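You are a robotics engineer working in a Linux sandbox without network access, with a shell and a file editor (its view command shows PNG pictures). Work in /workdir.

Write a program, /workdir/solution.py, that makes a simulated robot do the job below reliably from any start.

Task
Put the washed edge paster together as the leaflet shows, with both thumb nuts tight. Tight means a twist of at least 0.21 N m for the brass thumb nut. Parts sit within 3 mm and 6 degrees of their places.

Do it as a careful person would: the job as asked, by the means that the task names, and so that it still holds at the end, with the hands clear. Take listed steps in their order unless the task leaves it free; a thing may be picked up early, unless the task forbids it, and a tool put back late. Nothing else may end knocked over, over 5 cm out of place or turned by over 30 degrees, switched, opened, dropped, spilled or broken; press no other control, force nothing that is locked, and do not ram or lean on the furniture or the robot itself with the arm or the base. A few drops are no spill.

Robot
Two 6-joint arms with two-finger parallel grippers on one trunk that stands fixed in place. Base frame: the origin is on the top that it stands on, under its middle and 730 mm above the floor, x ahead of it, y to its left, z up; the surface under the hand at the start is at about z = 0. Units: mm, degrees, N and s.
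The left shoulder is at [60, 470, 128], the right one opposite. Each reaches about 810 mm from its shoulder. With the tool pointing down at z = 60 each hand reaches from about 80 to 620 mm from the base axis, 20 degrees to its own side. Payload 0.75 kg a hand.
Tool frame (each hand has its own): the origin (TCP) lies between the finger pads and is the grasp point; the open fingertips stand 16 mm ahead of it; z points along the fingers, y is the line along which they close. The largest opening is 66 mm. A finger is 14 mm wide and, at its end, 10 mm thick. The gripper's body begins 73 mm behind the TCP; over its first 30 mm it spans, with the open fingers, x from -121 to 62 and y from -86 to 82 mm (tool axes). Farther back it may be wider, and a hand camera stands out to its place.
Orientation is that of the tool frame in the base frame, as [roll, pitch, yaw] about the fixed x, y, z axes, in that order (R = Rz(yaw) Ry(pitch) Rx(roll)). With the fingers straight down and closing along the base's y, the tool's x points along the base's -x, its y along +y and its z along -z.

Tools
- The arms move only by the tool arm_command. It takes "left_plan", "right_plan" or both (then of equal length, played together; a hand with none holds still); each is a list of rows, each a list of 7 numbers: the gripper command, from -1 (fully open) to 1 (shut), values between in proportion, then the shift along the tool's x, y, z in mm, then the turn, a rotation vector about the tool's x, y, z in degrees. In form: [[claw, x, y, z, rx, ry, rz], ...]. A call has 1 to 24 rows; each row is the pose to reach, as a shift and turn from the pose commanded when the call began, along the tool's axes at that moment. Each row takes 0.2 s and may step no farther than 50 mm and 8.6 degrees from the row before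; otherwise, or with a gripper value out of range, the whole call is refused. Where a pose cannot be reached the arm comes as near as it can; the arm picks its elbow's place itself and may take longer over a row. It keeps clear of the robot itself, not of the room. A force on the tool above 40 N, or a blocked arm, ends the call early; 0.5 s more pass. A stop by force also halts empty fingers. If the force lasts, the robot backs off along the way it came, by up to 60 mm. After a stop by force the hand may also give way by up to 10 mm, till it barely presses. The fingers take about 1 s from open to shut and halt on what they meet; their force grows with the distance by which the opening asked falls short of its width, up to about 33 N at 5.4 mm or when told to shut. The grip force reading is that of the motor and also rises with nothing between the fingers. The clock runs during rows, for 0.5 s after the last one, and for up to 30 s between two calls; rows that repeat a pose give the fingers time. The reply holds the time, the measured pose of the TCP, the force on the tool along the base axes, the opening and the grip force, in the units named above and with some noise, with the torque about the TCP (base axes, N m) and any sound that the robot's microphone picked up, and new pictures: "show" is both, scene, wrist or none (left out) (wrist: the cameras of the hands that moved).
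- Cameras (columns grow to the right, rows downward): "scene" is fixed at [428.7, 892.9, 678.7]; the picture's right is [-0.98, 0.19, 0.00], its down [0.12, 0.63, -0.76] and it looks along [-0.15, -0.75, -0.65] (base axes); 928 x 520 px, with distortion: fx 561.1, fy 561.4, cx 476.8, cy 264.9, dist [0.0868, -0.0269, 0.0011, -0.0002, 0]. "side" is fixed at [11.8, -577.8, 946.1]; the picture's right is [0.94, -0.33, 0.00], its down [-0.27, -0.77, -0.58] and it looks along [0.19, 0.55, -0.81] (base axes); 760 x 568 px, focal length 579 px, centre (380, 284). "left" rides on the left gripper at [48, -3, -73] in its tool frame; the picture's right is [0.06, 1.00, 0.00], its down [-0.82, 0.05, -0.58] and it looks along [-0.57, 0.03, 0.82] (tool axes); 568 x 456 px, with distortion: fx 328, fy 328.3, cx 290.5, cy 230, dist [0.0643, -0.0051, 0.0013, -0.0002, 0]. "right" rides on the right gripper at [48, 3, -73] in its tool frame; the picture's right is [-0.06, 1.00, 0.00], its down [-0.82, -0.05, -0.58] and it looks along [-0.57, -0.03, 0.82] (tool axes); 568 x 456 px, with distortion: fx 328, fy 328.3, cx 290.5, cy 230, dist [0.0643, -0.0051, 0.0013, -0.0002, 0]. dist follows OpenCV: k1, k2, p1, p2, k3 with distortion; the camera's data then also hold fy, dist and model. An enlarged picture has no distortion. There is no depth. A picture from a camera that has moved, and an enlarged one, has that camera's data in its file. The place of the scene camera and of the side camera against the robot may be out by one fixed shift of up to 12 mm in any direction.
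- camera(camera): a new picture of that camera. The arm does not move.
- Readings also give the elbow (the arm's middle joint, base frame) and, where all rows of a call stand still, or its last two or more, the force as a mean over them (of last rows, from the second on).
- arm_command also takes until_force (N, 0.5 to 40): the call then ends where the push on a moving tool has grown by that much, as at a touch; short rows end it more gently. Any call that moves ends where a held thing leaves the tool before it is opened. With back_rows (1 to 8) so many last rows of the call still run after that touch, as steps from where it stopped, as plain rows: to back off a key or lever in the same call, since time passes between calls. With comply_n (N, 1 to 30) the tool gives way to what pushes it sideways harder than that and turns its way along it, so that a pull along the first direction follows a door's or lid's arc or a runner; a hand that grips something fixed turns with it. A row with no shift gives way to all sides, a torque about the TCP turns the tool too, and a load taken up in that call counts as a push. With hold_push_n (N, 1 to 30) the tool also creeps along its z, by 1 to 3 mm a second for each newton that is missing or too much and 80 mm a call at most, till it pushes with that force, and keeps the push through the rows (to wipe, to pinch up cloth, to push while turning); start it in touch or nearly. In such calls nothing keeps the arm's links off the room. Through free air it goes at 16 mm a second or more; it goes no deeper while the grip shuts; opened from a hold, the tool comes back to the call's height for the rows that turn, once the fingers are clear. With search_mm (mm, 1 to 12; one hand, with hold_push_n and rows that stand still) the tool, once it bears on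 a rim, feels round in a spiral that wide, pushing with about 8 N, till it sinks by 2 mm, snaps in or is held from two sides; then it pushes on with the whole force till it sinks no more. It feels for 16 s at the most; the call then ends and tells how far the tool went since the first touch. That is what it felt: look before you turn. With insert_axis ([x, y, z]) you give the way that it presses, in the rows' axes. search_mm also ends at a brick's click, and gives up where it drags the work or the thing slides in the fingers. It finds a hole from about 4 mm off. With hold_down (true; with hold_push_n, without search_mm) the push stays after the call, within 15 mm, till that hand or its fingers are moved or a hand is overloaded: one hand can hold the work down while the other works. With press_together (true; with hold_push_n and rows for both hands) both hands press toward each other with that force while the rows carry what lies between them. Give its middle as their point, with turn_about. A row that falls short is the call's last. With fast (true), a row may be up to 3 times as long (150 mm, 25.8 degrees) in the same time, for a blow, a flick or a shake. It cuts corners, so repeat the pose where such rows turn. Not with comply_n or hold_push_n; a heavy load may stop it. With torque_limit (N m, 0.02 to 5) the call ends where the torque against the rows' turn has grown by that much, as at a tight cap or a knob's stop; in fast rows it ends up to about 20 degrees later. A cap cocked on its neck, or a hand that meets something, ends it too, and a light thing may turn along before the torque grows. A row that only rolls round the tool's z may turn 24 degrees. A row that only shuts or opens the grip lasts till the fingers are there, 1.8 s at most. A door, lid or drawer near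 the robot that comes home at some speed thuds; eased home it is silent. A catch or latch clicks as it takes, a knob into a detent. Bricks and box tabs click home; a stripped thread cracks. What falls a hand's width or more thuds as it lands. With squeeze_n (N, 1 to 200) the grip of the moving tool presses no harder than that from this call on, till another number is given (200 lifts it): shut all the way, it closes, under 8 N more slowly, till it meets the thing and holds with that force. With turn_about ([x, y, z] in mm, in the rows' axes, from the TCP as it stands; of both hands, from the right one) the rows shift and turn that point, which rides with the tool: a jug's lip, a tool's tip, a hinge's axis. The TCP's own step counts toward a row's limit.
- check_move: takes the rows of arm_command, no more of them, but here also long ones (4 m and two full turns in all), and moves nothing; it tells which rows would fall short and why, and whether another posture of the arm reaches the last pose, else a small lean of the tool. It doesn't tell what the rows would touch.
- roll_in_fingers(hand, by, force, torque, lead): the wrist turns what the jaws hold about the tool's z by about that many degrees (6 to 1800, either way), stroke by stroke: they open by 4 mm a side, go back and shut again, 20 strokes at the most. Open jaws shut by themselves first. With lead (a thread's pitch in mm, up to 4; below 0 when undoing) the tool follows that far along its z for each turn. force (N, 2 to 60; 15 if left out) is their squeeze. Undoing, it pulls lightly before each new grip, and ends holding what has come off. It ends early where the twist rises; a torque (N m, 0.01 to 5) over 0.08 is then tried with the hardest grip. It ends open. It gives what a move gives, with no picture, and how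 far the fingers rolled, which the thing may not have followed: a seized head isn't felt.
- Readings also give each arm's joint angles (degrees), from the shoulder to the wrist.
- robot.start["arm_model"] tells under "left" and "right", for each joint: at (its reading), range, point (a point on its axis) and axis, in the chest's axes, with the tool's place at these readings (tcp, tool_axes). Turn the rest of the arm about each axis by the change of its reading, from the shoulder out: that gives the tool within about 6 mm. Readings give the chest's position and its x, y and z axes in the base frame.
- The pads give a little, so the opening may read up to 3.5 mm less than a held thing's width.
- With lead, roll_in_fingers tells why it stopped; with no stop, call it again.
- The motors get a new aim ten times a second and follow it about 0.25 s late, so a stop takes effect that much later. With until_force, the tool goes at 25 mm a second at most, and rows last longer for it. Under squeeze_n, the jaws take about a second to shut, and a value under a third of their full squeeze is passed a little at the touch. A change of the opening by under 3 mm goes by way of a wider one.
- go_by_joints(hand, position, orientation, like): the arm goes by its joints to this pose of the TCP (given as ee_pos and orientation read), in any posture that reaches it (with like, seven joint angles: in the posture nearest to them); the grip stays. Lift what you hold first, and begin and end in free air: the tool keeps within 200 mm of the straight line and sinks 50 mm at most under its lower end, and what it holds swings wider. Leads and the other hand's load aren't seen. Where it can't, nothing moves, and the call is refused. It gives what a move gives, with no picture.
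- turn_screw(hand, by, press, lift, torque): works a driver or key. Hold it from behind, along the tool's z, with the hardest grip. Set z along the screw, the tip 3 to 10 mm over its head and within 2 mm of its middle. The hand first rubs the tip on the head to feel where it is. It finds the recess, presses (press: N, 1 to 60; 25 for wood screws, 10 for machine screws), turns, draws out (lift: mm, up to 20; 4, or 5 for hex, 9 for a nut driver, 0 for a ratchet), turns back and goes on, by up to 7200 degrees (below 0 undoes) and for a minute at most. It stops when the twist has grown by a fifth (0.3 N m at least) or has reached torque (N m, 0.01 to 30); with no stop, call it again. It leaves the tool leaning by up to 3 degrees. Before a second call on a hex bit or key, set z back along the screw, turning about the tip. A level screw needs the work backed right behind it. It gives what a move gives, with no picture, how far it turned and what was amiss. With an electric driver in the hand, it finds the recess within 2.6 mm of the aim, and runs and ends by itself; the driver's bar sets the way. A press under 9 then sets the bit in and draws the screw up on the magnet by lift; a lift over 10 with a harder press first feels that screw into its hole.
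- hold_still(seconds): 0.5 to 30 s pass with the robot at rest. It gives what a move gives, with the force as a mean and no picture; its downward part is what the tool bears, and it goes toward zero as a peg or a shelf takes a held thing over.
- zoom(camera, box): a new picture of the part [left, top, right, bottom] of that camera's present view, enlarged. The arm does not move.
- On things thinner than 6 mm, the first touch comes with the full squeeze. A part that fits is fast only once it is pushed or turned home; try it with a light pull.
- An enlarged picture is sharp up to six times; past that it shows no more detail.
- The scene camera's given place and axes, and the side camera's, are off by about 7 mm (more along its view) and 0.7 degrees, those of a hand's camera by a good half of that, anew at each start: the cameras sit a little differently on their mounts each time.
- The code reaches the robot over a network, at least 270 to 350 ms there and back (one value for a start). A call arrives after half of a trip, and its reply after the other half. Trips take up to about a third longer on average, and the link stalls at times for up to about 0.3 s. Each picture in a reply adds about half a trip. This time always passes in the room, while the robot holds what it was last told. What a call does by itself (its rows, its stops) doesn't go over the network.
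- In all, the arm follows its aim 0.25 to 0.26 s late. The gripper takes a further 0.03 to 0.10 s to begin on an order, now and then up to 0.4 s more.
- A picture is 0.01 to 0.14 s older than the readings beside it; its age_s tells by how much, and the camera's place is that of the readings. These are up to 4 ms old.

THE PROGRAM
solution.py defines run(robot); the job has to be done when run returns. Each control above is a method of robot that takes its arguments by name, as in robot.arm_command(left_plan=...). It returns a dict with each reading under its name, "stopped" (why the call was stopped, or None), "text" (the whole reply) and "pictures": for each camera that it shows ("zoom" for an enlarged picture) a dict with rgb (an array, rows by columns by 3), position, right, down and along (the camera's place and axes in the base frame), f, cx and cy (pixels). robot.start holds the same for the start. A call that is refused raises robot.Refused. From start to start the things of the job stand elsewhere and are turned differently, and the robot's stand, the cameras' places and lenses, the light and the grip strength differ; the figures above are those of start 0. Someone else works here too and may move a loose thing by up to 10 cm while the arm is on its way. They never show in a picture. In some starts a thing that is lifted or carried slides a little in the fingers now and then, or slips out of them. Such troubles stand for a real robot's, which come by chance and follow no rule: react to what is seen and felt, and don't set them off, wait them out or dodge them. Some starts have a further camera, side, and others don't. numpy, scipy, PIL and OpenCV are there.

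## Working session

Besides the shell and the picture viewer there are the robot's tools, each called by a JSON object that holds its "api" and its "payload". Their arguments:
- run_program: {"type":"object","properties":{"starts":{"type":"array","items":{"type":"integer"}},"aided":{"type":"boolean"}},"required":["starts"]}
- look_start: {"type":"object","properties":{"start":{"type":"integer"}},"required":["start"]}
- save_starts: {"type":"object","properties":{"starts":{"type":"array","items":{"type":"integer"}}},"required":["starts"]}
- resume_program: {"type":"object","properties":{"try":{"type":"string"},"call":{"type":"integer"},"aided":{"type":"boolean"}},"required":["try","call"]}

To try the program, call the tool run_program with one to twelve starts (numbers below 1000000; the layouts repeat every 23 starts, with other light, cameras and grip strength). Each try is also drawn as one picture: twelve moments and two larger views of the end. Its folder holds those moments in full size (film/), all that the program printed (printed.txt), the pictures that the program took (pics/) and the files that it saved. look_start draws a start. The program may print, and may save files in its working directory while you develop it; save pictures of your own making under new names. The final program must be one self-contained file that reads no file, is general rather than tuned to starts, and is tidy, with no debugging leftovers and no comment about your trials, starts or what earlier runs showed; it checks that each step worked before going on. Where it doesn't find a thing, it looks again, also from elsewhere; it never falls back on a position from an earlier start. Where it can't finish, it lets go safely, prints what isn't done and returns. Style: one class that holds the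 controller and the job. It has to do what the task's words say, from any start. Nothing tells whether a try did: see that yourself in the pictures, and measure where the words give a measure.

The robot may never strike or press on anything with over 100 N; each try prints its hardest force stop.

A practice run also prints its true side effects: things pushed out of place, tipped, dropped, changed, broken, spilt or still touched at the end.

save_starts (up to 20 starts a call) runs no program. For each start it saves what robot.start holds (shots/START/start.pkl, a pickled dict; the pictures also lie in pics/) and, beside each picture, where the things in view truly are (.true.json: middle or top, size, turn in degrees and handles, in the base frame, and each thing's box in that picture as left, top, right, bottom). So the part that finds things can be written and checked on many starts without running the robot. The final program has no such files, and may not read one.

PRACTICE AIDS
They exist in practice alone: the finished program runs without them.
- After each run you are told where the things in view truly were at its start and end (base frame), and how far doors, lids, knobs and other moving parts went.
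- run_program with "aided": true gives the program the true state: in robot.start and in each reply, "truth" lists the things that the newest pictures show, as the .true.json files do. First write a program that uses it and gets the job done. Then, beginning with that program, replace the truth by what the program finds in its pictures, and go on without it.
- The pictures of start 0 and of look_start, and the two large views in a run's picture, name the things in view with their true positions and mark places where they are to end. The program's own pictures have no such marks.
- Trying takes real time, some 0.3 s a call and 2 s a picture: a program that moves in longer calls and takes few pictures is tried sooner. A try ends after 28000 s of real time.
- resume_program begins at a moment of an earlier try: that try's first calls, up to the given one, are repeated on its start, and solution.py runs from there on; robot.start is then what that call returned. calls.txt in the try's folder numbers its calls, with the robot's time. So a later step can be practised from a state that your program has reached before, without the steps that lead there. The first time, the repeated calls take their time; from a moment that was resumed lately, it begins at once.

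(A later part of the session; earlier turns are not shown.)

```bash
cd /workdir; cat src/e_plan.py
```

```text
# ---------------------------------------------------------------- planning

WIDE_OPEN, NUT_OPENING = 66, 42
CRUISE_HEIGHT, PUSH = 140.0, 60.0


def raised(pose, height):
    return shift(z=height) @ pose


def lifted(arm, tool, height):
    """The tool on its way up from this pose: straight up, but close to its own pedestal backward and then outward."""
    offset = tool[:2, 3] - arm.shoulder[:2, 3]
    lack = max(180 - np.linalg.norm(offset), 0)
    backward = min(height, 22, lack / 2) * tool[:2, 2] / min(tool[2, 2], -0.6)
    return shift(*backward + np.clip(height - 22, 0, lack) * unit(offset), height) @ tool


def lowest_point(shape, pose):
    return (shape.corners @ pose[2, :3]).min() + pose[2, 3]


def highest_point(shape, pose):
    return (shape.corners @ pose[2, :3]).max() + pose[2, 3]


def gap_to(obstacles, shape, pose, far=30.0):
    return min([gap_between(shape, pose, *obstacle, far) for obstacle in obstacles], default=far)


def own_gap(arm, joints, shape, pose):
    """The gap between a shape that this arm carries and its own upper arm."""
    return gap_between(shape, pose, UPPER_ARM, link_poses(arm.shoulder, joints + arm.zeros)[1])


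def ways_to_hold(kind, pose):
    """The grasps that come from above and keep off the table: their indices, their twins' and the tool's poses."""
    tools = pose @ kind.twins[:, None] @ kind.grasps
    tilts = np.degrees(np.arccos(np.clip(-tools[..., 2, 2], -1, 1)))
    twins, grasps = np.nonzero((tilts < 67) & (np.abs(tools[..., 2, 1]) < 0.45))
    tools = tools[twins, grasps]
    floor = np.array([lowest_point(hand_shape(approach_opening(kind, grasp)), tool)
                      for grasp, tool in zip(grasps, tools)])
    costs = (tilts[twins, grasps] / 30) ** 2 + (tools[:, 2, 1] / 0.2) ** 2 + np.exp(-floor / 1.0) + (
        0.5 * kind.costs[grasps])
    keep = floor > 0.3
    return Record(grasps=grasps[keep], twins=twins[keep], tools=tools[keep], costs=costs[keep],
                  tilts=tilts[twins, grasps][keep])


def approach_opening(kind, grasp):
    return int(np.clip(kind.widths[grasp] + 14, 26, WIDE_OPEN))


def release_opening(kind, grasp):
    return int(max(kind.widths[grasp] + 5, 18))


def reach_costs(arm, tools, stroke):
    """The strain of holding the tool there and of lifting it straight up by stroke."""
    return (strain(arm, joints_for(arm, tools)) + strain(arm, joints_for(arm, shift(z=stroke) @ tools))) / 2


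def room_cost(arm, tool, opening, obstacles, least):
    """A cost for coming down on this tool pose near the obstacles; infinite where the gap falls under least."""
    hand, gap = hand_shape(opening), 30.0
    for height in (0, 12, 30, 60, 100):
        joints = lean_into_reach(arm, lifted(arm, tool, height))
        if joints is None:
            return np.inf
        pose = tool_at(arm, joints)
        gap = min(gap, gap_to(obstacles, hand, pose, 15.0), own_gap(arm, joints, hand, pose) - 15)
        if gap < least:
            return np.inf
    return 1.5 * np.exp(-(gap - least) / 3)


def toward_body(arm, tool, opening):
    """The level way to the robot's own body if the hand comes down close to that here, else None."""
    for shape, pose, near in ((PEDESTAL, arm.shoulder, 44), (MAST, np.eye(4), 20)):
        if any(gap_between(hand_shape(opening), lifted(arm, tool, height), shape, pose, near) < near
               for height in (0, 40, 80)):
            return unit((pose - tool)[:3, 3] * (1, 1, 0))
    return None


def clear_of_body(arm, tool, opening):
    return toward_body(arm, tool, opening) is None


def make_stop(arm, kind, pose, obstacles, permits=clear_of_body, shunned=(), stroke=10.0, seat=False):
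    """A place where an arm may take or leave a part, with the cost of each way to hold it there.

    permits tells whether the robot allows a pose of the tool; shunned are poses of the tool that brought trouble."""
    ways = ways_to_hold(kind, pose)
    bounds = ways.costs + reach_costs(arm, ways.tools, stroke) + seat * (ways.tilts / 30) ** 4
    for tool in shunned:
        apart = inv(tool) @ ways.tools
        bounds += 2.5 * (np.linalg.norm(apart[:, :3, 3], axis=1) < 15) * (np.trace(apart, axis1=1, axis2=2) > 3.75)
    return Record(arm=arm, kind=kind, pose=pose, obstacles=obstacles, permits=permits, seat=seat, ways=ways,
                  bounds=bounds, known={})


def best_way(stop, grasp):
    """The least cost of this grasp at the stop, and the pose of the part (one of its twins) that goes with it."""
    if grasp not in stop.known:
        kind, best = stop.kind, (np.inf, None)
        opening = (release_opening if stop.seat else approach_opening)(kind, grasp)
        rows = np.flatnonzero(stop.ways.grasps == grasp)
        if gap_between(hand_shape(release_opening(kind, grasp)), kind.grasps[grasp], kind.shape, np.eye(4)) > 0.8:
            for row in rows[np.argsort(stop.bounds[rows])]:
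                if stop.bounds[row] >= best[0]:
                    break
                cost = stop.bounds[row] + room_cost(stop.arm, stop.ways.tools[row], opening, stop.obstacles,
                                                    0.7 if stop.seat else 2.0)
                if cost < best[0] and stop.permits(stop.arm, stop.ways.tools[row], opening):
                    best = cost, stop.pose @ kind.twins[stop.ways.twins[row]]
        stop.known[grasp] = best
    return stop.known[grasp]


def least_bounds(stop):
    bounds = np.full(len(stop.kind.grasps), np.inf)
    np.minimum.at(bounds, stop.ways.grasps, stop.bounds)
    return bounds


def best_move(source, target):
    """The best grasp to take a part from one stop to another with the same arm, or None."""
    bounds, best = least_bounds(source) + least_bounds(target), None
    for grasp in np.argsort(bounds):
        if bounds[grasp] >= (best.cost if best else np.inf):
            break
        take_cost, take = best_way(source, grasp)
        leave_cost, leave = best_way(target, grasp) if take is not None else (np.inf, None)
        if take_cost + leave_cost < (best.cost if best else np.inf):
            best = Record(arm=source.arm, grasp=grasp, take=take, leave=leave, cost=take_cost + leave_cost,
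                          into_frame=target.seat)
    return best


def grasp_costs(stop):
    return np.array([best_way(stop, grasp)[0] if np.isfinite(bound) else np.inf
                     for grasp, bound in enumerate(least_bounds(stop))])


def least_cost(stop, most):
    bounds = least_bounds(stop)
    for grasp in np.argsort(bounds):
        if bounds[grasp] < most:
            most = min(most, best_way(stop, grasp)[0])
    return most


def free_spots(kind, obstacles):
    """Places on the table between the arms where the part may be put down."""
    spots = np.array([(x, y, 0.0) for x in range(70, 520, 30) for y in range(-330, 331, 30)])
    room = np.full(len(spots), 60.0)
    for shape, pose in obstacles:
        for height in (3, 20):
            room = np.minimum(room, -depth_inside(shape, carry(inv(pose), spots + height * Z)))
    return spots[room > min(np.sort(kind.shape.high - kind.shape.low)[1] / 2 + 15, 50)]


def righting_rests(kind, pose):
    """The ways to lie on the table, one move from this pose, that are the fewest further moves from upright."""
    holds = [set(ways_to_hold(kind, rest).grasps) for rest in kind.rests]
    here, level = set(ways_to_hold(kind, pose).grasps), [0]
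    for _ in kind.rests:
        near = [kind.rests[k] for k in level if len(holds[k] & here) > 1]
        if near:
            return near
        level = [k for k, hold in enumerate(holds) if any(len(hold & holds[j]) > 1 for j in level)]
    return []


def relay_moves(sources, targets, obstacles, rests):
    """The first move of the best way by a stop on the table, for a change of hand or of the side that is up.

    Without targets, the best move to any stop with one of these rests."""
    kind = sources[0].kind
    first, last = ([grasp_costs(stop) for stop in stops] for stops in (sources, targets))
    spots, options = free_spots(kind, obstacles), []
    places = np.array([shift(*spot) @ turn(Z, yaw) for spot in spots for yaw in range(0, 360, 20)])
    for rest in rests:
        rest = shift(*-carry(rest, kind.centre) * (1, 1, 0)) @ rest
        ways = ways_to_hold(kind, rest)
        totals = np.full((2, len(places)), np.inf)
        for total, stops, costs in zip(totals, (sources, targets), (first, last)):
            for stop, cost in zip(stops, costs):
                there = cost[ways.grasps] + ways.costs
                rows = [row for row in np.argsort(there)[:40] if np.isfinite(there[row])]
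                if rows:
                    reach = reach_costs(stop.arm, places[:, None] @ ways.tools[rows], 10.0)
                    np.minimum(total, (there[rows] + reach).min(axis=1), out=total)
        bounds = (totals.sum(axis=0) if targets else totals[0]) + carry(rest, kind.centre)[2] / 40
        options += [(bounds[i], places[i] @ rest) for i in np.argsort(bounds)[:600] if np.isfinite(bounds[i])]
    best, tried = None, 0
    for bound, pose in sorted(options, key=lambda option: option[0]):
        if best and (bound >= best.cost or tried > 12):
            break
        gap = gap_to(obstacles, kind.shape, pose)
        if gap < 14:
            continue
        tried += 1
        stops = [make_stop(source.arm, kind, pose, obstacles) for source in sources]
        there = cheapest(best_move(source, stop) for source, stop in zip(sources, stops))
        onward = there
        if there and targets:
            onward = cheapest(best_move(stop, target) for stop, target in zip(stops, targets))
        if onward:
            there.cost += onward.cost + 2 * np.exp(-(gap - 14) / 6)
            best = cheapest([best, there])
    return best


def stop_anywhere(arm, kind, rest):
    """A stop that stands for any free place where the part lies this way."""
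    ways = ways_to_hold(kind, rest)
    return Record(arm=arm, kind=kind, seat=False, ways=ways, bounds=ways.costs,
                  known={grasp: (ways.costs[ways.grasps == grasp].min(), rest) for grasp in ways.grasps})


def righting_move(sources, obstacles):
    """A move that lays a part nearer to upright on a free place, or else to where that can be done next; or None."""
    kind, pose = sources[0].kind, sources[0].pose
    rests = righting_rests(kind, pose)
    return relay_moves(sources, [], obstacles, rests) or cheapest(
        relay_moves(sources, [stop_anywhere(source.arm, kind, rest) for source in sources], obstacles,
                    [laid_down(kind, pose)]) for rest in rests)


def cheapest(moves):
    return min((move for move in moves if move), key=lambda move: move.cost, default=None)


def laid_down(kind, pose):
    """The way to lie on the table that is turned least from this pose, with the centre over the origin."""
    rests = (np.array(kind.rests)[:, None] @ kind.twins).reshape(-1, 4, 4)
    rest = rests[np.argmax(rests[:, 2, :3] @ pose[2, :3])]
    rest = turn(Z, yaw_of(pose @ inv(rest))) @ rest
    return shift(*-carry(rest, kind.centre) * (1, 1, 0)) @ rest


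def resting_place(arm, obstacles):
    """A free place, near the hand, where the load can be put down as it is held."""
    kind, in_hand = arm.load.kind, arm.load.in_hand
    held, opening = tool_at(arm, arm.reading) @ in_hand, release_opening(kind, arm.load.grasp)
    rests = [laid_down(kind, pose) for pose in (held, arm.load.origin)]
    poses = np.array([shift(*spot) @ turn(Z, yaw) @ rest
                      for spot in free_spots(kind, obstacles) for yaw in range(0, 360, 30) for rest in rests])
    tools = poses @ inv(in_hand)
    distances = np.linalg.norm(poses[:, :2, 3] - held[:2, 3], axis=1)
    costs = reach_costs(arm, tools, 30.0) + distances / 200 + 2 * tools[:, 2, 2]
    for least in (30, 14):
        for k in np.argsort(costs)[:np.isfinite(costs).sum()]:
            if (gap_to(obstacles, kind.shape, poses[k]) >= least and clear_of_body(arm, tools[k], opening)
                    and np.isfinite(room_cost(arm, tools[k], opening, obstacles, least / 5))):
                return poses[k]
    raise RuntimeError(f"there is no place to put the {kind.name} down")


def push_prospect(arms, kind, pose, way, obstacles):
    """A cost for pushing a part this way, on and on, until a hand can take it well."""
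    cost, least = np.inf, min(gap_to(obstacles, kind.shape, pose), 5) - 1
    for length in np.arange(1, 13) * PUSH / 3:
        there = shift(*way * length) @ pose
        if gap_to(obstacles, kind.shape, there) < least:
            break
        if length % PUSH == 0:
            grasp = min(least_cost(make_stop(arm, kind, there, obstacles), 12.0) for arm in arms)
            cost = min(cost, grasp + length / PUSH + np.linalg.norm(there[:2, 3] - (250, 0)) / 200)
    return cost


def plan_push(arms, kind, pose, obstacles, permits):
    """The best way to slide a part toward a hand's reach with shut fingers, from behind it or pressing on its top.

    Gives an arm, where its tool starts, the stroke, and by how many mm it presses down."""
    hand, centre, foot, options = hand_shape(0), carry(pose, kind.centre), max(lowest_point(kind.shape, pose), 0), []
    attitudes = [turn(Z, bearing) @ turn(Y, slant) @ turn(Z, roll) @ DOWN for slant in (0, 25, 45)
                 for bearing in range(0, 360 if slant else 1, 30) for roll in range(0, 360, 30)]
    attitudes = np.array([raised(tool, -lowest_point(hand, tool)) for tool in attitudes])
    attitudes[:, :2, 3] = -FINGERTIP * attitudes[:, :2, 2]
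    outline, top = carry(pose, kind.shape.wire) - centre, highest_point(kind.shape, pose)
    for way in circle(1.0, 16) @ np.eye(2, 3):
        if kind.round_about is X and abs(way @ pose[:3, 0]) < 0.9:
            continue
        span, stroke = outline[np.abs(outline @ np.cross(Z, way)) < 14] @ way, way * (PUSH + 8)
        prospect = push_prospect(arms, kind, pose, way, obstacles)
        for along, height, press, cost in ((span.min() - 16, foot + 2.5, 0, 0), (0, top, 4.5, 4),
                                           (span.max() - 7, top, 4.5, 6)):
            starts = shift(*(centre + along * way)[:2], height) @ attitudes
            for arm in arms:
                costs = reach_costs(arm, starts, 10.0) + reach_costs(arm, shift(*stroke) @ starts, 10.0)
                costs += prospect + cost + (3 + 2 * press) * (1 + starts[:, 2, 2])
                options += [Record(arm=arm, start=starts[k], stroke=stroke, press=press, cost=costs[k])
                            for k in np.flatnonzero(np.isfinite(costs))]
    asked = 0
    for push in sorted(options, key=lambda option: option.cost):
        if push.press:
            for _ in range(5):
                push.start = raised(push.start, -gap_between(hand, push.start, kind.shape, pose))
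        elif not np.isfinite(room_cost(push.arm, push.start, 0, [(kind.shape, pose)], 3.0)):
            continue
        tools = [shift(*push.stroke * share) @ push.start for share in (0, 0.5, 1)]
        if (lowest_point(hand, push.start) > push.press + 2
                and all(np.isfinite(room_cost(push.arm, tool, 0, obstacles, 3.0)) for tool in tools)):
            if all(permits(push.arm, tool, 0) for tool in tools):
                return push
            asked += 1
            if asked > 600:
                break
    return None


def between(start, end, step=6.0):
    count = int(np.abs(end - start).max() / step) + 1
    return [start + (end - start) * (k + 1) / count for k in range(count)]


def paced(arm, path, pace):
    """The path cut into rows of at most pace mm and 7.5 degrees. It starts, ends and nears the table gently."""
    tools = np.array([tool_pose(arm.drawn_shoulder, joints) for joints in path])
    steps = np.array([to_step(inv(a) @ b) for a, b in zip(tools, tools[1:])])
    pace = np.where((tools[1:, 2, 3] < 170) & (np.diff(tools[:, 2, 3]) < -3), min(pace, 14.0), pace)
    lengths = np.maximum(np.linalg.norm(steps[:, :3], axis=1) / pace, np.linalg.norm(steps[:, 3:], axis=1) / 7.5)
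    lengths[0] = max(lengths[0], 0.5)
    along = np.r_[0, np.cumsum(lengths + 1e-6)]
    speeds = np.ones(int(along[-1]) + (3 if along[-1] > 3 else 1))
    if along[-1] > 3:
        speeds[[0, 1, -2, -1]] = 0.3, 0.7, 0.7, 0.3
    marks = np.cumsum(speeds) * along[-1] / speeds.sum()
    return np.transpose([np.interp(marks, along, column) for column in path.T])


def carried_shapes(arm, joints):
    tool = tool_at(arm, joints)
    shapes = [(hand_shape(round(arm.opening)), tool)]
    return shapes + [(arm.load.kind.shape, tool @ arm.load.in_hand)] if arm.load else shapes


def underside(arm, joints):
    return min(lowest_point(*carried) for carried in carried_shapes(arm, joints))


def climb(arm, joints, height):
    """A path up from these joints until the hand and its load are all above this height."""
    path, tool = [joints], tool_at(arm, joints)
    for rise in np.arange(10.0, 400.0, 10.0):
        if underside(arm, path[-1]) >= height:
            break
        higher = lean_into_reach(arm, lifted(arm, tool, rise))
        if higher is None:
            break
        path.append(higher)
    return path


def path_gap(arm, path, obstacles):
    return min(min(gap_to(obstacles, *carried), own_gap(arm, joints, *carried), underside(arm, joints) - 90)
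               for joints in path for carried in carried_shapes(arm, joints))


def find_route(arm, goal, obstacles):
    """A path of joint angles to the goal: up, across above everything on the table, and down."""
    routes = []
    for height, tuck in ((0, 0), (CRUISE_HEIGHT, 0), (180, 0), (180, 0.4), (230, 0.8)):
        up, down = climb(arm, arm.reading, height), climb(arm, goal, height)[::-1]
        corners = [up[-1]] + [end + tuck * (TUCKED - end) * (0, 1, 1, 1, 1, 0) for end in (up[-1], down[0])] + [down[0]]
        across = [joints for start, end in zip(corners, corners[1:]) if np.any(start != end)
                  for joints in between(start, end)]
        gap = path_gap(arm, [up[-1]] + across, obstacles)
        routes.append((gap, up[1:] + across + down[1:]))
        if gap >= (16 if height else 28):
            return routes[-1][1]
    gap, route = max(routes, key=lambda option: option[0])
    if gap < 4:
        raise RuntimeError(f"the {arm.hand} hand finds no free way")
    return route


TUCKED = np.array([0.0, -20.0, 100.0, 0.0, 90.0, 0.0])


def looking_postures(arm, targets, distances, slants):
    """All postures on a grid that put a target in the free, upper middle of the hand's picture, and their tools."""
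    tools = np.array([turn(Z, bearing) @ turn(Y, slant) @ shift(z=distance) @ DOWN @ turn(Z, roll) @ turn(X, -14)
                      for distance, slant in itertools.product(distances, slants)
                      for bearing in range(0, 360 if slant else 1, 30) for roll in range(0, 360, 30)]) @ inv(arm.mount)
    tools = np.concatenate([shift(*target) @ tools for target in targets])
    joints = joints_for(arm, tools)
    keep = (strain(arm, joints) < 0.9) & (joints[:, 2] > 38) & (tools[:, 2, 2] < -0.5) & (tools[:, 2, 3] > 175)
    return joints[keep], tools[keep]


def first_free(arm, postures, obstacles):
    """The first of these postures in which the open hand is well clear of everything, or None."""
    hand, obstacles = hand_shape(WIDE_OPEN), obstacles + [(BACK_OF_TABLE, np.eye(4))]
    for joints in postures:
        tool = tool_at(arm, joints)
        if gap_to(obstacles, hand, tool) > 25 and own_gap(arm, joints, hand, tool) > 25:
            return joints
    return None


def sight(arm, cameras, places):
    """How well, from 0 to 1, the hand's camera shows each place from each of these poses."""
    fingers = cv2.dilate(outline_mask(arm.lens, finger_shape(WIDE_OPEN), inv(arm.mount)), np.ones((31, 31)))
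    seen = np.float32((places - cameras[:, None, :3, 3]) @ cameras[:, :3, :3])
    pixels = project(arm.lens, seen)
    return (in_picture(arm.lens, pixels, 15) & (sample(fingers, pixels) == 0)) * np.minimum(
        460 / np.linalg.norm(seen, axis=2), 1) ** 4


def next_view(arm, places, wanted, distance, obstacles):
    """The posture that shows most of what is still wanted at the places, or None if little is to be gained."""
    rng = np.random.default_rng(0)
    places, wanted = places[wanted > 0.2], wanted[wanted > 0.2]
    if not len(places):
        return None
    postures, tools = looking_postures(arm, rng.permutation(places)[:25], (distance,), (0, 22))
    if not len(postures):
        return None
    gain = np.minimum(sight(arm, tools @ arm.mount, places), wanted).sum(axis=1)
    merit = gain / (1 + strain(arm, postures) / 2 + np.abs(postures - arm.reading).max(axis=1) / 400)
    return first_free(arm, [postures[k] for k in np.argsort(-merit)[:200] if gain[k] > 4], obstacles)


TABLE = np.array([(x, y, 15.0) for x in range(0, 601, 30) for y in range(-630, 631, 30)])
```

```bash
cd /workdir; for r in 150 152 154 155 157; do echo "--- $r"; grep -n -B4 -A3 "Trouble" runs/057_start$r/log.txt | cut -c1-170 | head -70; done
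```

```text
--- 150
236-== call 396 t=703.9 rubber roller
237-== call 396 t=703.9 keeper plate
238-keeper plate: right hand, cost 1.2, to the frame
239-[135][136]  keeper plate: 0.21 of 364 [-0.4  2.5 -0.2 -0.   0.   0.8]
240:Trouble: the keeper plate is not where it was.
241-== call 400 t=721.4 keeper plate
242-  keeper plate: 0.80@[226.  46.   0.] 0.51@[245.  58.  12.] 0.49@[246.  58.  12.]
243-keeper plate: right hand, cost 1.0, to the frame
--
387-    lining up [-0.8 -0.6  3.9] [0.1 0.2 0. ]
388-    lining up [-0.7 -0.6  3.9] [0.  0.1 0.1]
389-    dip 4.5 0.0 z 119.4 [ 0.4 -0.2  0.1 -0.5  0.   0. ]
390-    dip 4 3.5 z 119.4 [ 0.9  3.5  0.2 -0.2 -0.1  0.7]
391:Trouble: the thumb nut does not go in.
392-  frame again: [np.float32(0.72), np.float32(0.08)] [ 1.9 -1.4 -0.4 -0.   0.1 -0.2]
393-[193][194]  held thumb nut: 0.93 of 259 [-0.1 -0.  -0.2  0.1  1.   0. ] 26.7
394-    z 16.0 miss [-0.1 -1.5 -0.3 -0.   0.2 -0.1]
--- 152
252-  closed to 21.2 on 22
253-[151][152]  held keeper plate: 0.82 of 334 [-0.5 -0.3  0.7 -0.2 -0.9  0. ] 21.2
254-  vantage [41]
255-   SAID 381 heard: thud stopped in row 10 (right hand): the held thing left the tool; the commanded pose is now the measured one
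256:Trouble: the right hand was held up: stopped in row 10 (right hand): the held thing left the tool; the commanded pose is now the measured one.
257-== call 382 t=708.0 keeper plate
258-  keeper plate: 0.84@[ 328. -331.    0.] 0.46@[ 334. -339.    0.] 0.39@[ 315. -311.   12.]
259-keeper plate: right hand, cost 1.0, to the frame
--- 154
177-rubber roller: right hand, cost 0.8, to the frame
178-[113][114]  rubber roller: 0.91 of 311 [-0.5  0.3 -0.3  0.   0.4  0.3]
179-  at the part [-0.6 -0.  -0.6 -0.   0.1 -0.2]
180-  closed to 29.1 on 30
181:Trouble: the rubber roller has left the fingers.
182-   SAID 247 stopped in row 1 (right hand): the held thing left the tool; the commanded pose is now the measured one
183:Trouble: the right hand was held up: stopped in row 1 (right hand): the held thing left the tool; the commanded pose is now the measured one.
184-== call 249 t=503.3 rubber roller
185-  rubber roller: 0.71@[ 198. -213.   14.] 0.34@[ 89.  66. 121.] 0.24@[ 171. -287.   11.]
186-rubber roller: right hand, cost 0.8, to the frame
--
226-[135][136]  keeper plate: 0.99 of 364 [-0.6  0.4  0.2 -0.2  0.  -0.1]
227-[137][138]  cradle: 0.55 of 400 [-1.1  0.3 -0.2  0.1  0.2  0.1]
228-  at the part [1.1 0.4 0.  0.  0.3 0.1]
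229-  closed to 21.1 on 22
230:Trouble: the keeper plate has left the fingers.
231-   SAID 309 stopped in row 1 (right hand): the held thing left the tool; the commanded pose is now the measured one
232:Trouble: the right hand was held up: stopped in row 1 (right hand): the held thing left the tool; the commanded pose is now the measured one.
233-== call 311 t=638.4 keeper plate
234-  keeper plate: 0.92@[ 410. -139.    0.] 0.45@[ 411. -140.   11.] 0.45@[ 407. -137.   11.]
235-keeper plate: right hand, cost 1.0, to the frame
--
350-[199][200]  seated thumb nut: 0.91 of 318 [ 0.6 -0.  -0.7 -0.2 -0.4 -0.1]
351-== call 507 t=997.8 thumb nut
352-thumb nut: right hand, cost 0.6, to the frame
353-[201][202]  thumb nut: 0.00 of 244 [-0.1 -3.1 -0.  -0.   0.  -0.5]
354:Trouble: the thumb nut is not where it was.
355-== call 516 t=1018.4 thumb nut
356-  thumb nut: 0.92@[ 142. -215.   -0.] 0.86@[ 143. -214.   17.] 0.71@[ 135. -211.    6.]
357-thumb nut: right hand, cost 0.2, to the frame
--- 155
457-  closed to 9.0 on 10
458-[229][230]  held wiper: 0.89 of 274 [-2.   0.3 19.2  0.2 -0.5 -0.3] 9.0
459-  vantage [22, 5, 14, 1, 10]
460-   SAID 616 stopped in row 1 (left hand): the held thing left the tool; the commanded pose is now the measured one
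461:Trouble: the left hand was held up: stopped in row 1 (left hand): the held thing left the tool; the commanded pose is now the measured one.
462-== call 618 t=1202.8 wiper
463-  wiper: 0.93@[283. 192.   1.] 0.63@[283. 200.   0.] 0.62@[283. 192.  76.]
464-wiper: left hand, cost 0.9, to the frame
--
467-  closed to 9.0 on 10
468-[233][234][235][236][237][238][239][240][241][242]  held wiper: 0.43 of 309 [-1.5  0.   5.7 -2.3 -1.1  1. ] 10.3
469-  vantage [18, 0, 15, 0, 10]
470-   SAID 638 stopped in row 1 (left hand): the held thing left the tool; the commanded pose is now the measured one
471:Trouble: the left hand was held up: stopped in row 1 (left hand): the held thing left the tool; the commanded pose is now the measured one.
472-== call 640 t=1248.3 wiper
473-  wiper: 0.84@[281. 190.   0.] 0.53@[281. 190.  75.] 0.30@[322. 188.  39.]
474-wiper: left hand, cost 0.9, to the frame
--- 157
32-  keeper plate: 0.78@[ 110. -294.    0.] 0.32@[474. 592.  -1.] 0.25@[598. 649.  -0.]
33-== call 50 t=121.5 trough
34-trough: right hand, cost 1.1, to the frame
35-[17][18]  trough: 0.15 of 290 [12.4 -1.9  0.3 -0.   0.   2.2]
36:Trouble: the trough is not where it was.
37-== call 55 t=169.8 trough
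38-  trough: 0.80@[ 26. 136.   0.] 0.72@[ 26. 136.  26.] 0.46@[ 45. 156.  28.]
39-trough: left hand, cost 1.3, to the frame
```

```bash
cd /workdir; sed -n 312,440p runs/057_start150/log.txt | cut -c1-150
```

```text
    lining up [-0.6  0.1  3.3] [-0.3 -0.   0.4]
    dip 4.5 0.0 z 119.5 [-0.5  0.7 -0.  -0.8 -0.   0.4]
    dip 4 3.5 z 119.5 [-0.2  3.3 -0.3 -0.8 -0.   0.9]
    z 124.5 miss [-0.4  0.  -0.2 -0.2  0.1  0.1]
    lining up [-0.4  0.   4.8] [-0.2  0.1  0.1]
    dip 4.5 0.0 z 119.5 [ 0.3 -0.2 -0.2 -1.2  0.   0.1]
    dip 4 3.5 z 119.5 [ 0.6  1.5 -0.3 -1.2  0.1  0.5]
    z 124.5 miss [-0.8 -0.4 -0.8  0.   0.  -0.2]
    lining up [-0.8 -0.3  4.2] [ 0.   0.  -0.2]
    lining up [-1.  -0.4  4.4] [ 0.1  0.1 -0. ]
    lining up [0.4 0.5 4.9] [ 0.4 -0.2 -0. ]
    lining up [ 0.5 -0.   4.8] [ 0.4 -0.2  0. ]
    dip 4.5 0.0 z 119.5 [ 0.8  0.1 -0.1 -0.4 -0.2  0.1]
    dip 4 3.5 z 119.5 [ 1.5  3.8 -0.4  0.  -0.2  0.6]
    z 132.5 miss [ 0.4  0.  -0.4  0.1 -0.1  0.1]
[181][182]  held thumb nut: 0.94 of 254 [ 0.1 -0.1 -0.2 -0.2 -0.8 -0. ] 26.7
[183][184]  frame: 0.96 of 337 [ 0.3 -0.   0.5  0.1 -0.   0. ]
  room 10.8
    z 124.5 miss [ 1.  -0.1 -0.4 -0.2  0.  -0.1]
    lining up [ 1.  -0.1  4.6] [-0.2  0.  -0.1]
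    lining up [ 0.7 -0.9  3.3] [-0.3  0.   0. ]
    lining up [-0.2 -0.8  2.8] [-0.3  0.  -0. ]
    lining up [-0.1  0.1  1.7] [-0.1  0.  -0. ]
    dip 4.5 0.0 z 119.5 [ 0.5  0.2 -0.1 -0.5 -0.1  0. ]
    dip 4 3.5 z 119.5 [ 0.8  3.1 -0.1 -0.3 -0.3  0.5]
    z 124.5 miss [-0.8  0.3 -1.  -0.2  0.2 -0.2]
    lining up [-0.8  0.4  4. ] [-0.2  0.2 -0.2]
    lining up [0.1 0.1 4.8] [0.1 0.1 0.3]
    dip 4.5 0.0 z 119.5 [ 0.6  0.1 -0.3 -1.   0.2  0.2]
    dip 4 3.5 z 119.5 [ 0.9  1.5 -0.4 -0.9  0.   0.7]
    z 124.5 miss [ 0.8 -0.5 -0.7 -0.1 -0.   0.1]
    lining up [ 0.8 -0.5  4.3] [-0.1 -0.   0.1]
    lining up [-0.  -0.2  4.6] [ 0.   0.2 -0.1]
    dip 4.5 0.0 z 119.5 [ 0.   0.7 -0.4 -0.6  0.4 -0. ]
    dip 4 3.5 z 119.5 [ 0.6  4.6 -0.3 -0.1  0.2  0.6]
    z 132.5 miss [ 0.1  0.4 -0.4  0.3 -0.1  0.2]
[185][186]  held thumb nut: 0.93 of 255 [ 0.1 -0.  -0.2 -0.1 -0.7 -0. ] 26.7
[187][188]  frame: 0.94 of 337 [-0.1  0.1  0.5  0.1 -0.  -0. ]
  room 10.5
    z 124.5 miss [ 0.6  0.1 -0.6 -0.1 -0.   0.2]
    lining up [0.6 0.1 4.4] [-0.1 -0.   0.2]
    lining up [-0.3  0.2  4.1] [-0.   0.  -0.2]
    dip 4.5 0.0 z 119.5 [-0.2  0.5  0.  -0.9  0.3  0. ]
    dip 4 3.5 z 119.5 [ 0.   3.6 -0.2 -0.7  0.2  0.7]
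    z 124.5 miss [ 0.9  0.   0.1 -0.  -0.3 -0.1]
    lining up [0.9 0.  5.1] [-0.  -0.3 -0.1]
    lining up [-0.7 -0.   4. ] [0.  0.1 0.3]
    lining up [-0.4 -0.3  3.5] [0.  0.  0.3]
    dip 4.5 0.0 z 119.5 [-0.1 -0.1 -0.3 -0.6  0.   0.3]
    dip 4 3.5 z 119.5 [ 0.4  2.4 -0.2 -0.6  0.   0.5]
    z 124.5 miss [-1.5 -0.3 -0.1 -0.1  0.2 -0. ]
    lining up [-1.5 -0.3  4.9] [-0.1  0.2 -0. ]
    lining up [-0.4 -0.5  4. ] [ 0.   0.1 -0.1]
    lining up [-0.  -0.3  3.9] [0.1 0.1 0.2]
    dip 4.5 0.0 z 119.5 [ 0.5 -0.3 -0.  -0.8  0.2  0.3]
    dip 4 3.5 z 119.5 [ 0.6  1.2 -0.2 -0.9  0.2  0.6]
    z 132.5 miss [ 0.4  0.4 -0.4 -0.2 -0.   0. ]
[189][190]  held thumb nut: 0.92 of 256 [ 0.1 -0.  -0.1 -0.1 -0.2 -0. ] 26.7
[191][192]  frame: 0.95 of 346 [ 0.3 -0.   0.4  0.1 -0.   0. ]
  room 10.4
    z 124.4 miss [ 0.3  0.3  2.5  0.2  0.  -0.2]
    lining up [0.3 0.3 7.5] [ 0.2  0.  -0.2]
    lining up [-1.  -0.3  2.8] [0.5 0.1 0.2]
    lining up [0.  0.2 3.3] [0.1 0.  0.1]
    dip 4.5 0.0 z 119.4 [-0.1  0.4  0.  -0.5  0.1  0.2]
    dip 4 3.5 z 119.4 [ 0.2  2.2 -0.  -0.6  0.1  0.9]
    z 124.4 miss [ 0.8  0.9  1.8  0.2 -0.2  0.1]
    lining up [0.7 0.8 6.8] [ 0.2 -0.2  0.1]
    lining up [0.3 0.2 2.7] [ 0.4 -0.2 -0.1]
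    dip 4.5 0.0 z 119.4 [ 0.1  0.3  0.2 -0.1 -0.   0.1]
    dip 4 3.5 z 119.4 [ 0.4  2.7  0.1 -0.2 -0.   0.5]
    z 124.4 miss [ 0.5 -0.5 -0.6 -0.5 -0.1  0.1]
    lining up [ 0.5 -0.4  4.4] [-0.5 -0.1  0.1]
    lining up [-0.1 -1.   5.1] [-0.2 -0.   0. ]
    lining up [-1.  -0.3  3.9] [0.  0.2 0. ]
    lining up [-0.8 -0.6  3.9] [0.1 0.2 0. ]
    lining up [-0.7 -0.6  3.9] [0.  0.1 0.1]
    dip 4.5 0.0 z 119.4 [ 0.4 -0.2  0.1 -0.5  0.   0. ]
    dip 4 3.5 z 119.4 [ 0.9  3.5  0.2 -0.2 -0.1  0.7]
Trouble: the thumb nut does not go in.
  frame again: [np.float32(0.72), np.float32(0.08)] [ 1.9 -1.4 -0.4 -0.   0.1 -0.2]
[193][194]  held thumb nut: 0.93 of 259 [-0.1 -0.  -0.2  0.1  1.   0. ] 26.7
    z 16.0 miss [-0.1 -1.5 -0.3 -0.   0.2 -0.1]
    z 8.0 miss [-0.  -0.7  0.3 -0.   0.1 -0.1]
    z 3.0 miss [-0.2  0.4  0.5 -0.   0.1  0.1]
    z -1.5 miss [-0.3  0.5  0.8  0.   0.   0.1]
== call 586 t=1036.5 thumb nut
  thumb nut: 0.95@[ 310. -331.   -1.] 0.85@[ 311. -329.   18.] 0.72@[ 313. -324.    6.]
thumb nut: right hand, cost 0.1, to the frame
[195][196]  thumb nut: 0.97 of 318 [-0.8 -2.  -0.4 -0.4 -0.  -0.5]
[197][198]  cradle: 0.82 of 144 [ 1.1  1.9 -0.2 -0.1  0.1 -0. ]
  at the part [-0.3  1.5 -0.  -0.3 -0.  -0.1]
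  closed to 27.1 on 27.5
[199][200]  held thumb nut: 0.97 of 246 [-1.2 -0.  -0.2 -0.1 -0.4 -0. ] 27.1
  vantage [24, 4, 15, 4, 9, 10, 5, 9, 50]
[201][202]  held thumb nut: 0.97 of 246 [ 0.2  0.  -0.2  0.2 -0.4  0. ] 27.1
[203][204]  frame: 0.70 of 400 [-1.8  0.7  0.1  0.1 -0.   0.1]
  room 11.4
    z 143.1 miss [-0.9  0.4 -0.2  0.1  0.  -0.2]
    z 132.1 miss [-0.4  0.1 -0.6  0.1 -0.   0.1]
[205][206]  held thumb nut: 0.95 of 244 [-0.   0.   0.1  0.1 -0.5 -0. ] 27.1
[207][208]  frame: 0.86 of 395 [-0.7  0.2  0.3  0.   0.  -0. ]
  room 11.3
    z 124.4 miss [ 0.3  0.1  0.2 -0.2 -0.2  0.2]
    lining up [0.3 0.1 5.2] [-0.2 -0.2  0.2]
    dip 4.5 0.0 z 119.4 [ 0.8  0.7 -0.1 -1.1 -0.2  0.3]
    dip 4 3.5 z 119.4 [ 0.9  2.1  0.  -1.2 -0.3  0.6]
    z 124.4 miss [-0.8 -0.7  0.1 -0.2 -0.  -0.1]
    lining up [-0.8 -0.7  5.1] [-0.2 -0.  -0.1]
    lining up [-0.8 -0.5  3.8] [ 0.   0.2 -0.2]
    lining up [-0.4 -0.6  3.7] [0.1 0.1 0.2]
    lining up [ 0.9 -0.6  3.4] [ 0.4 -0.2 -0.1]
    lining up [ 0.4 -0.1  3.2] [ 0.3  0.  -0.2]
    dip 4.5 0.0 z 119.4 [ 0.3 -0.2 -0.2 -0.5  0.2 -0.1]
    dip 4 3.5 z 119.4 [ 0.5  1.5 -0.2 -0.5  0.1  0.3]
    z 124.4 miss [-0.4 -0.5 -1.  -0.1 -0.1  0.2]
    lining up [-0.4 -0.4  4. ] [-0.1 -0.1  0.2]
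    lining up [-0.2 -0.6  4.4] [-0.1 -0.2  0.2]
    lining up [ 1.1 -0.   3.9] [ 0.2 -0.5 -0.3]
    lining up [-0.7 -0.3  4. ] [ 0.2 -0.1  0.2]
    lining up [ 0.1 -0.2  4.4] [ 0.3 -0.2 -0. ]
    dip 4.5 0.0 z 119.4 [ 0.7 -0.3 -0.2 -0.6 -0.3  0.1]
    dip 4 3.5 z 119.4 [ 0.2  1.1 -0.4 -0.5 -0.4  0.7]
    z 132.4 miss [-0.  -0.6 -0.3 -0.  -0.   0.2]
[209][210]  held thumb nut: 0.94 of 248 [ 0.4 -0.  -0.2 -0.1 -2.   0. ] 27.1
[211][212]  frame: 0.86 of 394 [ 0.4  0.2  0.2  0.   0.  -0. ]
  room 11.3
    z 124.2 miss [-0.1 -0.9 -0.  -0.2  0.2  0. ]
    lining up [-0.1 -0.9  5. ] [-0.2  0.2  0. ]
```

```bash
cd /workdir; sed -n 440,480p runs/057_start150/log.txt | cut -c1-150; sed -n 290,312p runs/057_start150/log.txt | cut -c1-150; sed -n 1,20p runs/057_start150/log.txt | cut -c1-150; cat t55.py; cat t56.py
```

```text
    lining up [-0.1 -0.9  5. ] [-0.2  0.2  0. ]
    lining up [ 0.3 -0.8  2.7] [ 0.2 -0.2 -0.1]
    lining up [-0.3 -0.   2.5] [ 0.5 -0.1  0.1]
    dip 4.5 0.0 z 119.2 [-0.4 -0.2  0.4 -0.1  0.   0.1]
    dip 4 3.5 z 119.2 [ 0.   1.8  0.4  0.  -0.1  0.5]
    z 124.2 miss [-0.8  0.1  0.9  0.2  0.1  0. ]
    lining up [-0.8  0.1  5.9] [0.2 0.1 0. ]
    lining up [0.7 0.1 6.2] [ 0.2 -0.2  0. ]
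    lining up [0.2 0.  6.3] [ 0.2 -0.1 -0.3]
    lining up [-0.4  0.1  6.7] [ 0.3  0.1 -0.3]
    lining up [-0.3  0.   6.9] [0.2 0.1 0.2]
    dip 4.5 0.0 z 119.2 [ 0.7 -0.   0.2  0.2  0.   0.1]
    dip 4 3.5 z 119.2 [ 0.7  1.7 -0.1  0.2 -0.   0.5]
    z 124.2 miss [ 0.1 -0.7 -0.4  0.1  0.  -0.2]
    lining up [ 0.1 -0.7  4.6] [ 0.1  0.  -0.2]
    lining up [-0.   0.9  6.7] [ 0.4 -0.  -0. ]
    lining up [ 0.5 -0.9  2.8] [ 0.3 -0.4  0.2]
    lining up [ 0.7 -0.   2.9] [ 0.2 -0.3 -0. ]
    lining up [-0.1 -0.3  2.4] [-0.1 -0.1  0. ]
    dip 4.5 0.0 z 119.2 [ 0.2 -0.5 -0.3 -0.6 -0.   0. ]
    dip 4 3.5 z 119.2 [ 0.4  1.7 -0.3 -0.5 -0.2  0.4]
    z 132.2 miss [-0.8  0.7  0.4  0.1  0.2 -0.1]
[213][214]  held thumb nut: 0.93 of 251 [ 0.5 -0.  -0.4 -0.1 -2.6 -0. ] 27.1
[215][216]  frame: 0.89 of 389 [ 0.   0.2  0.2  0.   0.  -0. ]
  room 10.4
    z 124.2 miss [-0.3 -0.7 -0.2 -0.1  0.2  0.1]
    lining up [-0.3 -0.7  4.8] [-0.1  0.2  0.1]
    lining up [-0.2 -0.8  4.1] [-0.1  0.1  0. ]
    lining up [-0.1 -0.8  3.4] [ 0.1  0.  -0. ]
    lining up [-0.1 -0.9  3.4] [ 0.1  0.  -0. ]
    lining up [0.5 0.2 3.1] [ 0.5 -0.3 -0. ]
    dip 4.5 0.0 z 119.2 [ 0.9  0.9  0.2  0.1 -0.4 -0.1]
    dip 4 3.5 z 119.2 [ 1.1  3.7 -0.1  0.1 -0.5  0.4]
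    z 124.2 miss [ 0.9 -0.3 -0.5  0.1 -0.  -0.2]
    lining up [ 0.9 -0.3  4.5] [ 0.1 -0.  -0.2]
    lining up [-0.3 -0.5  4.3] [ 0. -0.  0.]
    lining up [-0.1 -0.4  4.3] [ 0.  -0.1  0.3]
    dip 4.5 0.0 z 119.2 [ 0.2  0.8  0.1 -0.6 -0.1  0.4]
    dip 4 3.5 z 119.2 [ 0.4  2.9  0.1 -0.5 -0.2  0.8]
    z 124.2 miss [-0.2 -0.4 -0.6 -0.1 -0.1 -0. ]
    lining up [-0.2 -0.4  4.4] [-0.1 -0.1 -0. ]
[167][168]  seated keeper plate: 0.92 of 279 [ 1.1 -0.3 -0.3  0.1  0.4 -0.3]
== call 472 t=844.7 keeper plate
== call 472 t=844.7 thumb nut
thumb nut: right hand, cost 0.4, to the frame
[169][170]  thumb nut: 0.97 of 318 [ 2.5 -1.9  0.3 -0.5 -0.1 -1.1]
  at the part [-0.4  0.1 -0.2 -0.4  0.1 -0. ]
  closed to 26.7 on 27.5
[171][172]  held thumb nut: 0.96 of 251 [-1.3  0.  -0.3 -0.1 -0.8 -0. ] 26.7
  vantage [23, 18, 23, 18, 5, 0, 20, 43]
[173][174]  held thumb nut: 0.96 of 252 [ 0.2 -0.  -0.4  0.1  0.2  0. ] 26.7
[175][176]  frame: 0.89 of 368 [-1.6  1.3  1.3  0.1 -0.1  0.2]
  room 11.0
    z 144.2 miss [ 0.5 -0.3 -0.1  0.2 -0.2  0.2]
    z 133.2 miss [-0.2 -0.5 -1.9 -0.2  0.1 -0.5]
[177][178]  held thumb nut: 0.93 of 251 [-0.1  0.   0.2  0.  -0.5 -0. ] 26.7
[179][180]  frame: 0.94 of 319 [-0.2  0.2  0.5  0.1 -0.   0. ]
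  room 11.1
    z 124.5 miss [ 1.  -0.4  0.3 -0.3  0.1  0. ]
    lining up [ 1.  -0.4  5.3] [-0.3  0.1  0. ]
    lining up [0.5 0.4 3.5] [-0.2  0.1  0. ]
    lining up [-1.7 -2.3  0.7] [-0.6  0.4 -0.1]
    lining up [ 0.1 -0.9  3. ] [-0.6 -0.1 -0.1]
    lining up [-0.6  0.1  3.3] [-0.3 -0.   0.4]
[1][2][3][4]frame: [np.float32(0.71), np.float32(0.42), np.float32(0.41), np.float32(0.72)]
fingers: 0.96 [-2.   1.3 -1.2  0.1 -0.  -0. ]
[5]left calibration: 0.72 [-13.5  10.8  -9.1   1.2   2.1  -0.8]
[6]left calibration: 0.72 [-5.1 -0.2 -2.3  0.9  0.7 -1.1]
[7]left calibration: 0.72 [ 0.3  0.2 -0.3 -0.1  0.   0. ]
[8]left calibration: 0.70 [-0.2  0.3 -0.2  0.2 -0.2  0.2]
[9]left calibration: 0.71 [-0.5 -0.4  0.7  0.1  0.1  0. ]
[10]left calibration: 0.68 [-0.1  0.1 -0.2  0.1  0.   0. ]
left errors 1.8 [ 208.16 -174.7 ] 2.973595653762694
fingers: 0.96 [-2.4  4.8 -0.6 -0.3 -0.2 -0.3]
[11]right calibration: 0.73 [-14.  -17.6 -20.8  -3.6  -0.   -1.7]
[12]right calibration: 0.85 [-3.   9.7  1.4  0.8 -0.8  0.3]
[13]right calibration: 0.80 [-0.3  2.4 -1.   0.3 -0.1  0.3]
[14]right calibration: 0.77 [ 1.8 -6.9 -6.3 -0.8  0.1 -0. ]
[15]right calibration: 0.76 [ 1.3  0.5 -0.5  0.3 -0.8 -0.2]
[16]right calibration: 0.79 [-2.2 -1.5 -2.6  0.3 -0.5 -0.3]
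right errors 5.8 [ 196.02 -173.72] 1.9192064516438914
  leaflet: 0.71@[629. -15.  -1.]
  cradle: 0.55@[ 410. -222.   -2.] 0.16@[ 422. -223.    0.] 0.11@[ 414. -209.    0.]
  feed table: 0.24@[634. 322.  -0.] 0.21@[ 162. -612.   15.] 0.20@[661. 360.  73.]
exec(open('/workdir/harness.py').read())
run=sys.argv[1];ims=[]
for n in sys.argv[2:]:
    d=load_fit(f'runs/{run}/f/fit{int(n):03d}.pkl');im=show(d,d.pose,4);ims.append(im);f=refit(d);print(n,round(f.support,2),round(f.outer_support,2),round(f.rim_support,2),f.count,to_step(inv(d.guess)@d.pose).round(1))
side_by_side(ims,h=450)
exec(open('/workdir/harness.py').read())
run=sys.argv[1];ims=[]
for n in sys.argv[2:]:
    d=load_fit(f'runs/{run}/f/fit{int(n):03d}.pkl');im=show(d,d.pose,1.6,False);ims.append(im);f=refit(d);print(n,round(f.support,2),round(f.outer_support,2),round(f.rim_support,2),f.count,to_step(inv(d.guess)@d.pose).round(1))
side_by_side(ims,h=700)
```

```bash
cd /workdir; export OMP_NUM_THREADS=1; sed -n 480,500p runs/057_start150/log.txt | cut -c1-150; python3 t56.py 057_start150 183 211
```

```text
    lining up [-0.2 -0.4  4.4] [-0.1 -0.1 -0. ]
    lining up [-0.7  0.3  4.8] [ 0.2  0.  -0. ]
    lining up [ 0.6 -1.   5.7] [ 0.2 -0.2 -0.1]
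    lining up [0.6 0.1 4.3] [ 0.3 -0.2 -0. ]
    lining up [-0.  -0.3  3.6] [-0.  0. -0.]
    dip 4.5 0.0 z 119.2 [-0.2  0.2 -0.1 -0.6  0.   0.1]
    dip 4 3.5 z 119.2 [ 0.4  2.5 -0.1 -0.7 -0.1  0.3]
    z 132.2 miss [-0.5 -0.1 -0.4  0.3 -0.   0.1]
[217][218]  held thumb nut: 0.84 of 274 [ 0.6 -0.  -0.4  0.1 -3.6 -0. ] 27.1
[219][220]  frame: 0.89 of 392 [0.3 0.2 0.4 0.  0.  0. ]
  room 9.3
    z 124.5 miss [ 0.3 -1.2 -0.7 -0.2  0.  -0.1]
    lining up [ 0.3 -1.2  4.3] [-0.2  0.  -0.1]
    lining up [-0.2 -0.4  4.2] [ 0.1 -0.1  0.2]
    dip 4.5 0.0 z 119.5 [-1.5 -0.6 -3.  -1.1  0.1  0.4]
    dip 4 3.5 z 119.5 [-1.5 -1.5 -5.4 -1.8  0.1  0.5]
    z 112.0 miss [-1.8 -2.3  1.9 -0.3 -0.1  0.3]
== call 684 t=1199.2 thumb nut
[221][222]  frame: 0.89 of 400 [ 0.3  0.4  0.5  0.   0.  -0. ]
[223][224]  seated thumb nut: 0.88 of 270 [ 0.8 -1.3  0.3 -1.   1.8 -0. ]
== call 687 t=1201.8 thumb nut
183 0.95 0.94 0.6 337 [ 0.3 -0.   0.5  0.1 -0.   0. ]
211 0.87 0.96 0.6 393 [ 0.4  0.2  0.2  0.   0.  -0. ]
```

View /workdir/v/a.jpg

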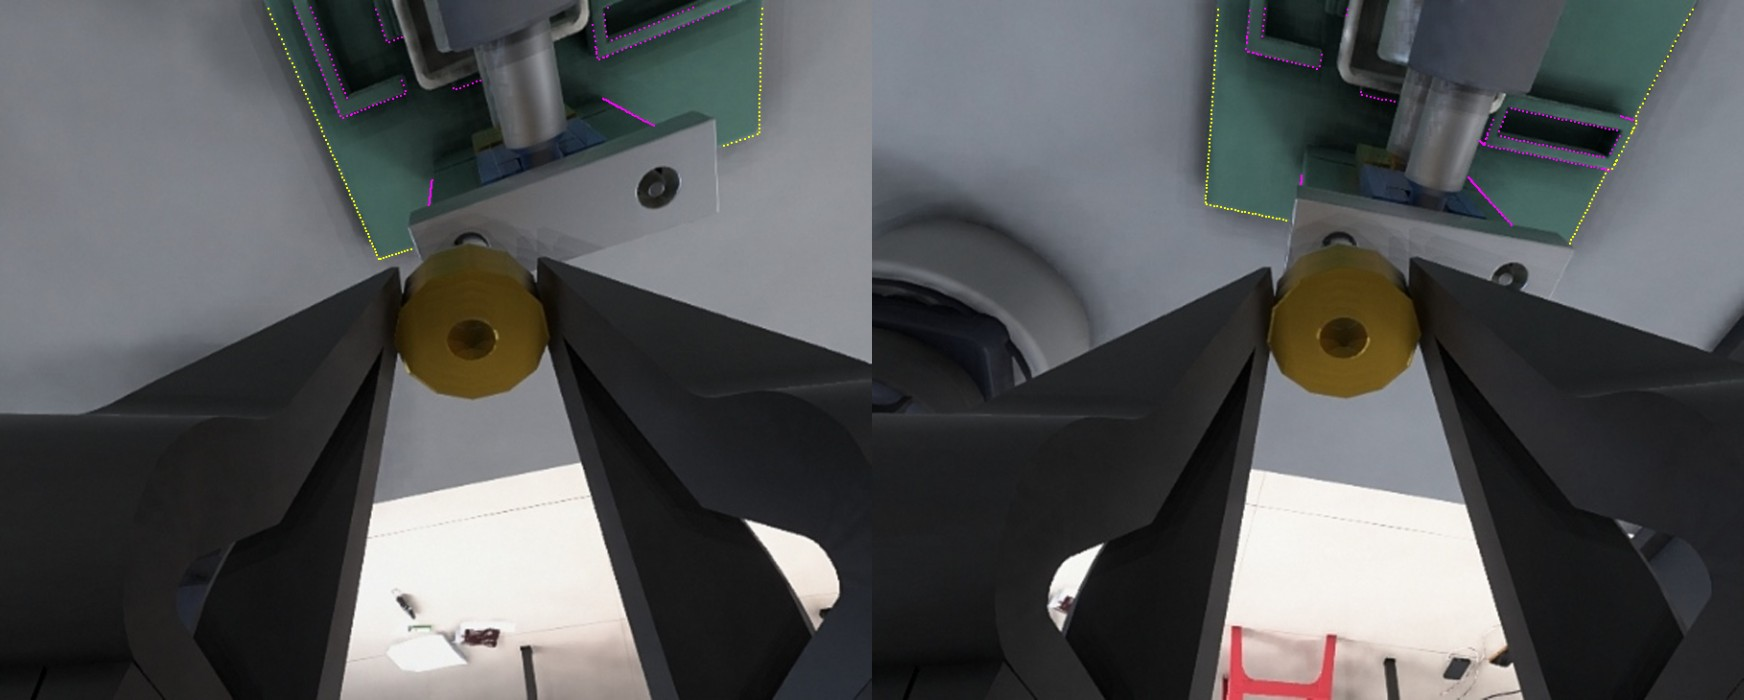

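```bash
cd /workdir; cat > t60.py <<'E'
import glob,re,collections
tot=collections.defaultdict(list)
for r in sorted(glob.glob('runs/05[457]*')):
    txt=open(r+'/log.txt').read();parts=re.split(r'== call \d+ t=\S+ ',txt)[1:]
    row=[]
    for p in parts:
        name=p.split('\n')[0];n=len(re.findall(r'dip 4\.5 ',p))
        if n: tot[name].append(n);row.append(f'{name[:2]}{n}')
    e=re.findall(r'(\w+) errors (\S+)',txt)
    print(r[5:],*[x for x in row if int(x[2:])>2],e)
for k,v in tot.items(): print(k,sorted(collections.Counter(v).items()))
E
python3 t60.py
```

```text
054_start131 ke3 th3 th3 wi3 [('left', '1.9'), ('right', '1.8')]
054_start132 [('left', '2.0'), ('right', '1.6')]
054_start133 [('left', '2.2'), ('right', '2.1')]
054_start134 [('left', '1.6'), ('right', '1.9')]
054_start135 tr5 [('left', '2.3'), ('right', '1.8')]
054_start136 th3 th3 [('left', '1.9'), ('right', '1.9')]
054_start137 th3 th3 [('left', '2.4'), ('right', '3.1')]
054_start138 th12 th3 [('left', '1.9'), ('right', '1.7')]
055_start139 th3 [('left', '1.5'), ('right', '2.3')]
055_start140 wi4 [('left', '2.1'), ('right', '2.6')]
055_start141 [('left', '2.2'), ('right', '1.8')]
055_start142 th3 th3 [('left', '1.3'), ('right', '1.7')]
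055_start143 th3 wi4 [('left', '1.3'), ('right', '2.5')]
055_start144 th3 fe6 fe6 fe6 fe9 fe6 [('left', '1.6'), ('right', '2.0')]
055_start145 br3 th3 [('left', '1.9'), ('right', '2.5')]
055_start146 th3 [('left', '1.7'), ('right', '2.5')]
055_start147 [('left', '2.2'), ('right', '2.1')]
055_start148 [('left', '2.0'), ('right', '2.3')]
057_start149 th8 [('left', '1.5'), ('right', '2.8')]
057_start150 br3 th12 th10 th10 wi8 [('left', '1.8'), ('right', '5.8')]
057_start151 br3 ke3 ke3 th3 th6 [('left', '1.7'), ('right', '2.5')]
057_start152 [('left', '1.4'), ('right', '1.7')]
057_start153 [('left', '1.7'), ('right', '1.2')]
057_start154 th3 [('left', '1.9'), ('right', '1.4')]
057_start155 tr3 th3 th3 wi6 [('left', '1.7'), ('right', '1.4')]
057_start156 [('left', '2.4'), ('right', '2.1')]
057_start157 [('left', '1.5'), ('right', '1.9')]
057_start158 [('left', '2.0'), ('right', '1.7')]
trough [(1, 24), (2, 2), (3, 1), (5, 1)]
brass bearing [(1, 53), (3, 3)]
steel roller [(1, 27), (2, 1)]
blue bearing [(1, 55), (2, 1)]
rubber roller [(1, 25), (2, 3)]
keeper plate [(1, 54), (3, 3)]
thumb nut [(1, 36), (3, 18), (6, 1), (8, 1), (10, 2), (12, 2)]
feed table [(1, 26), (2, 1), (6, 4), (9, 1)]
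wiper [(1, 19), (2, 3), (3, 1), (4, 2), (6, 1), (8, 1)]
```

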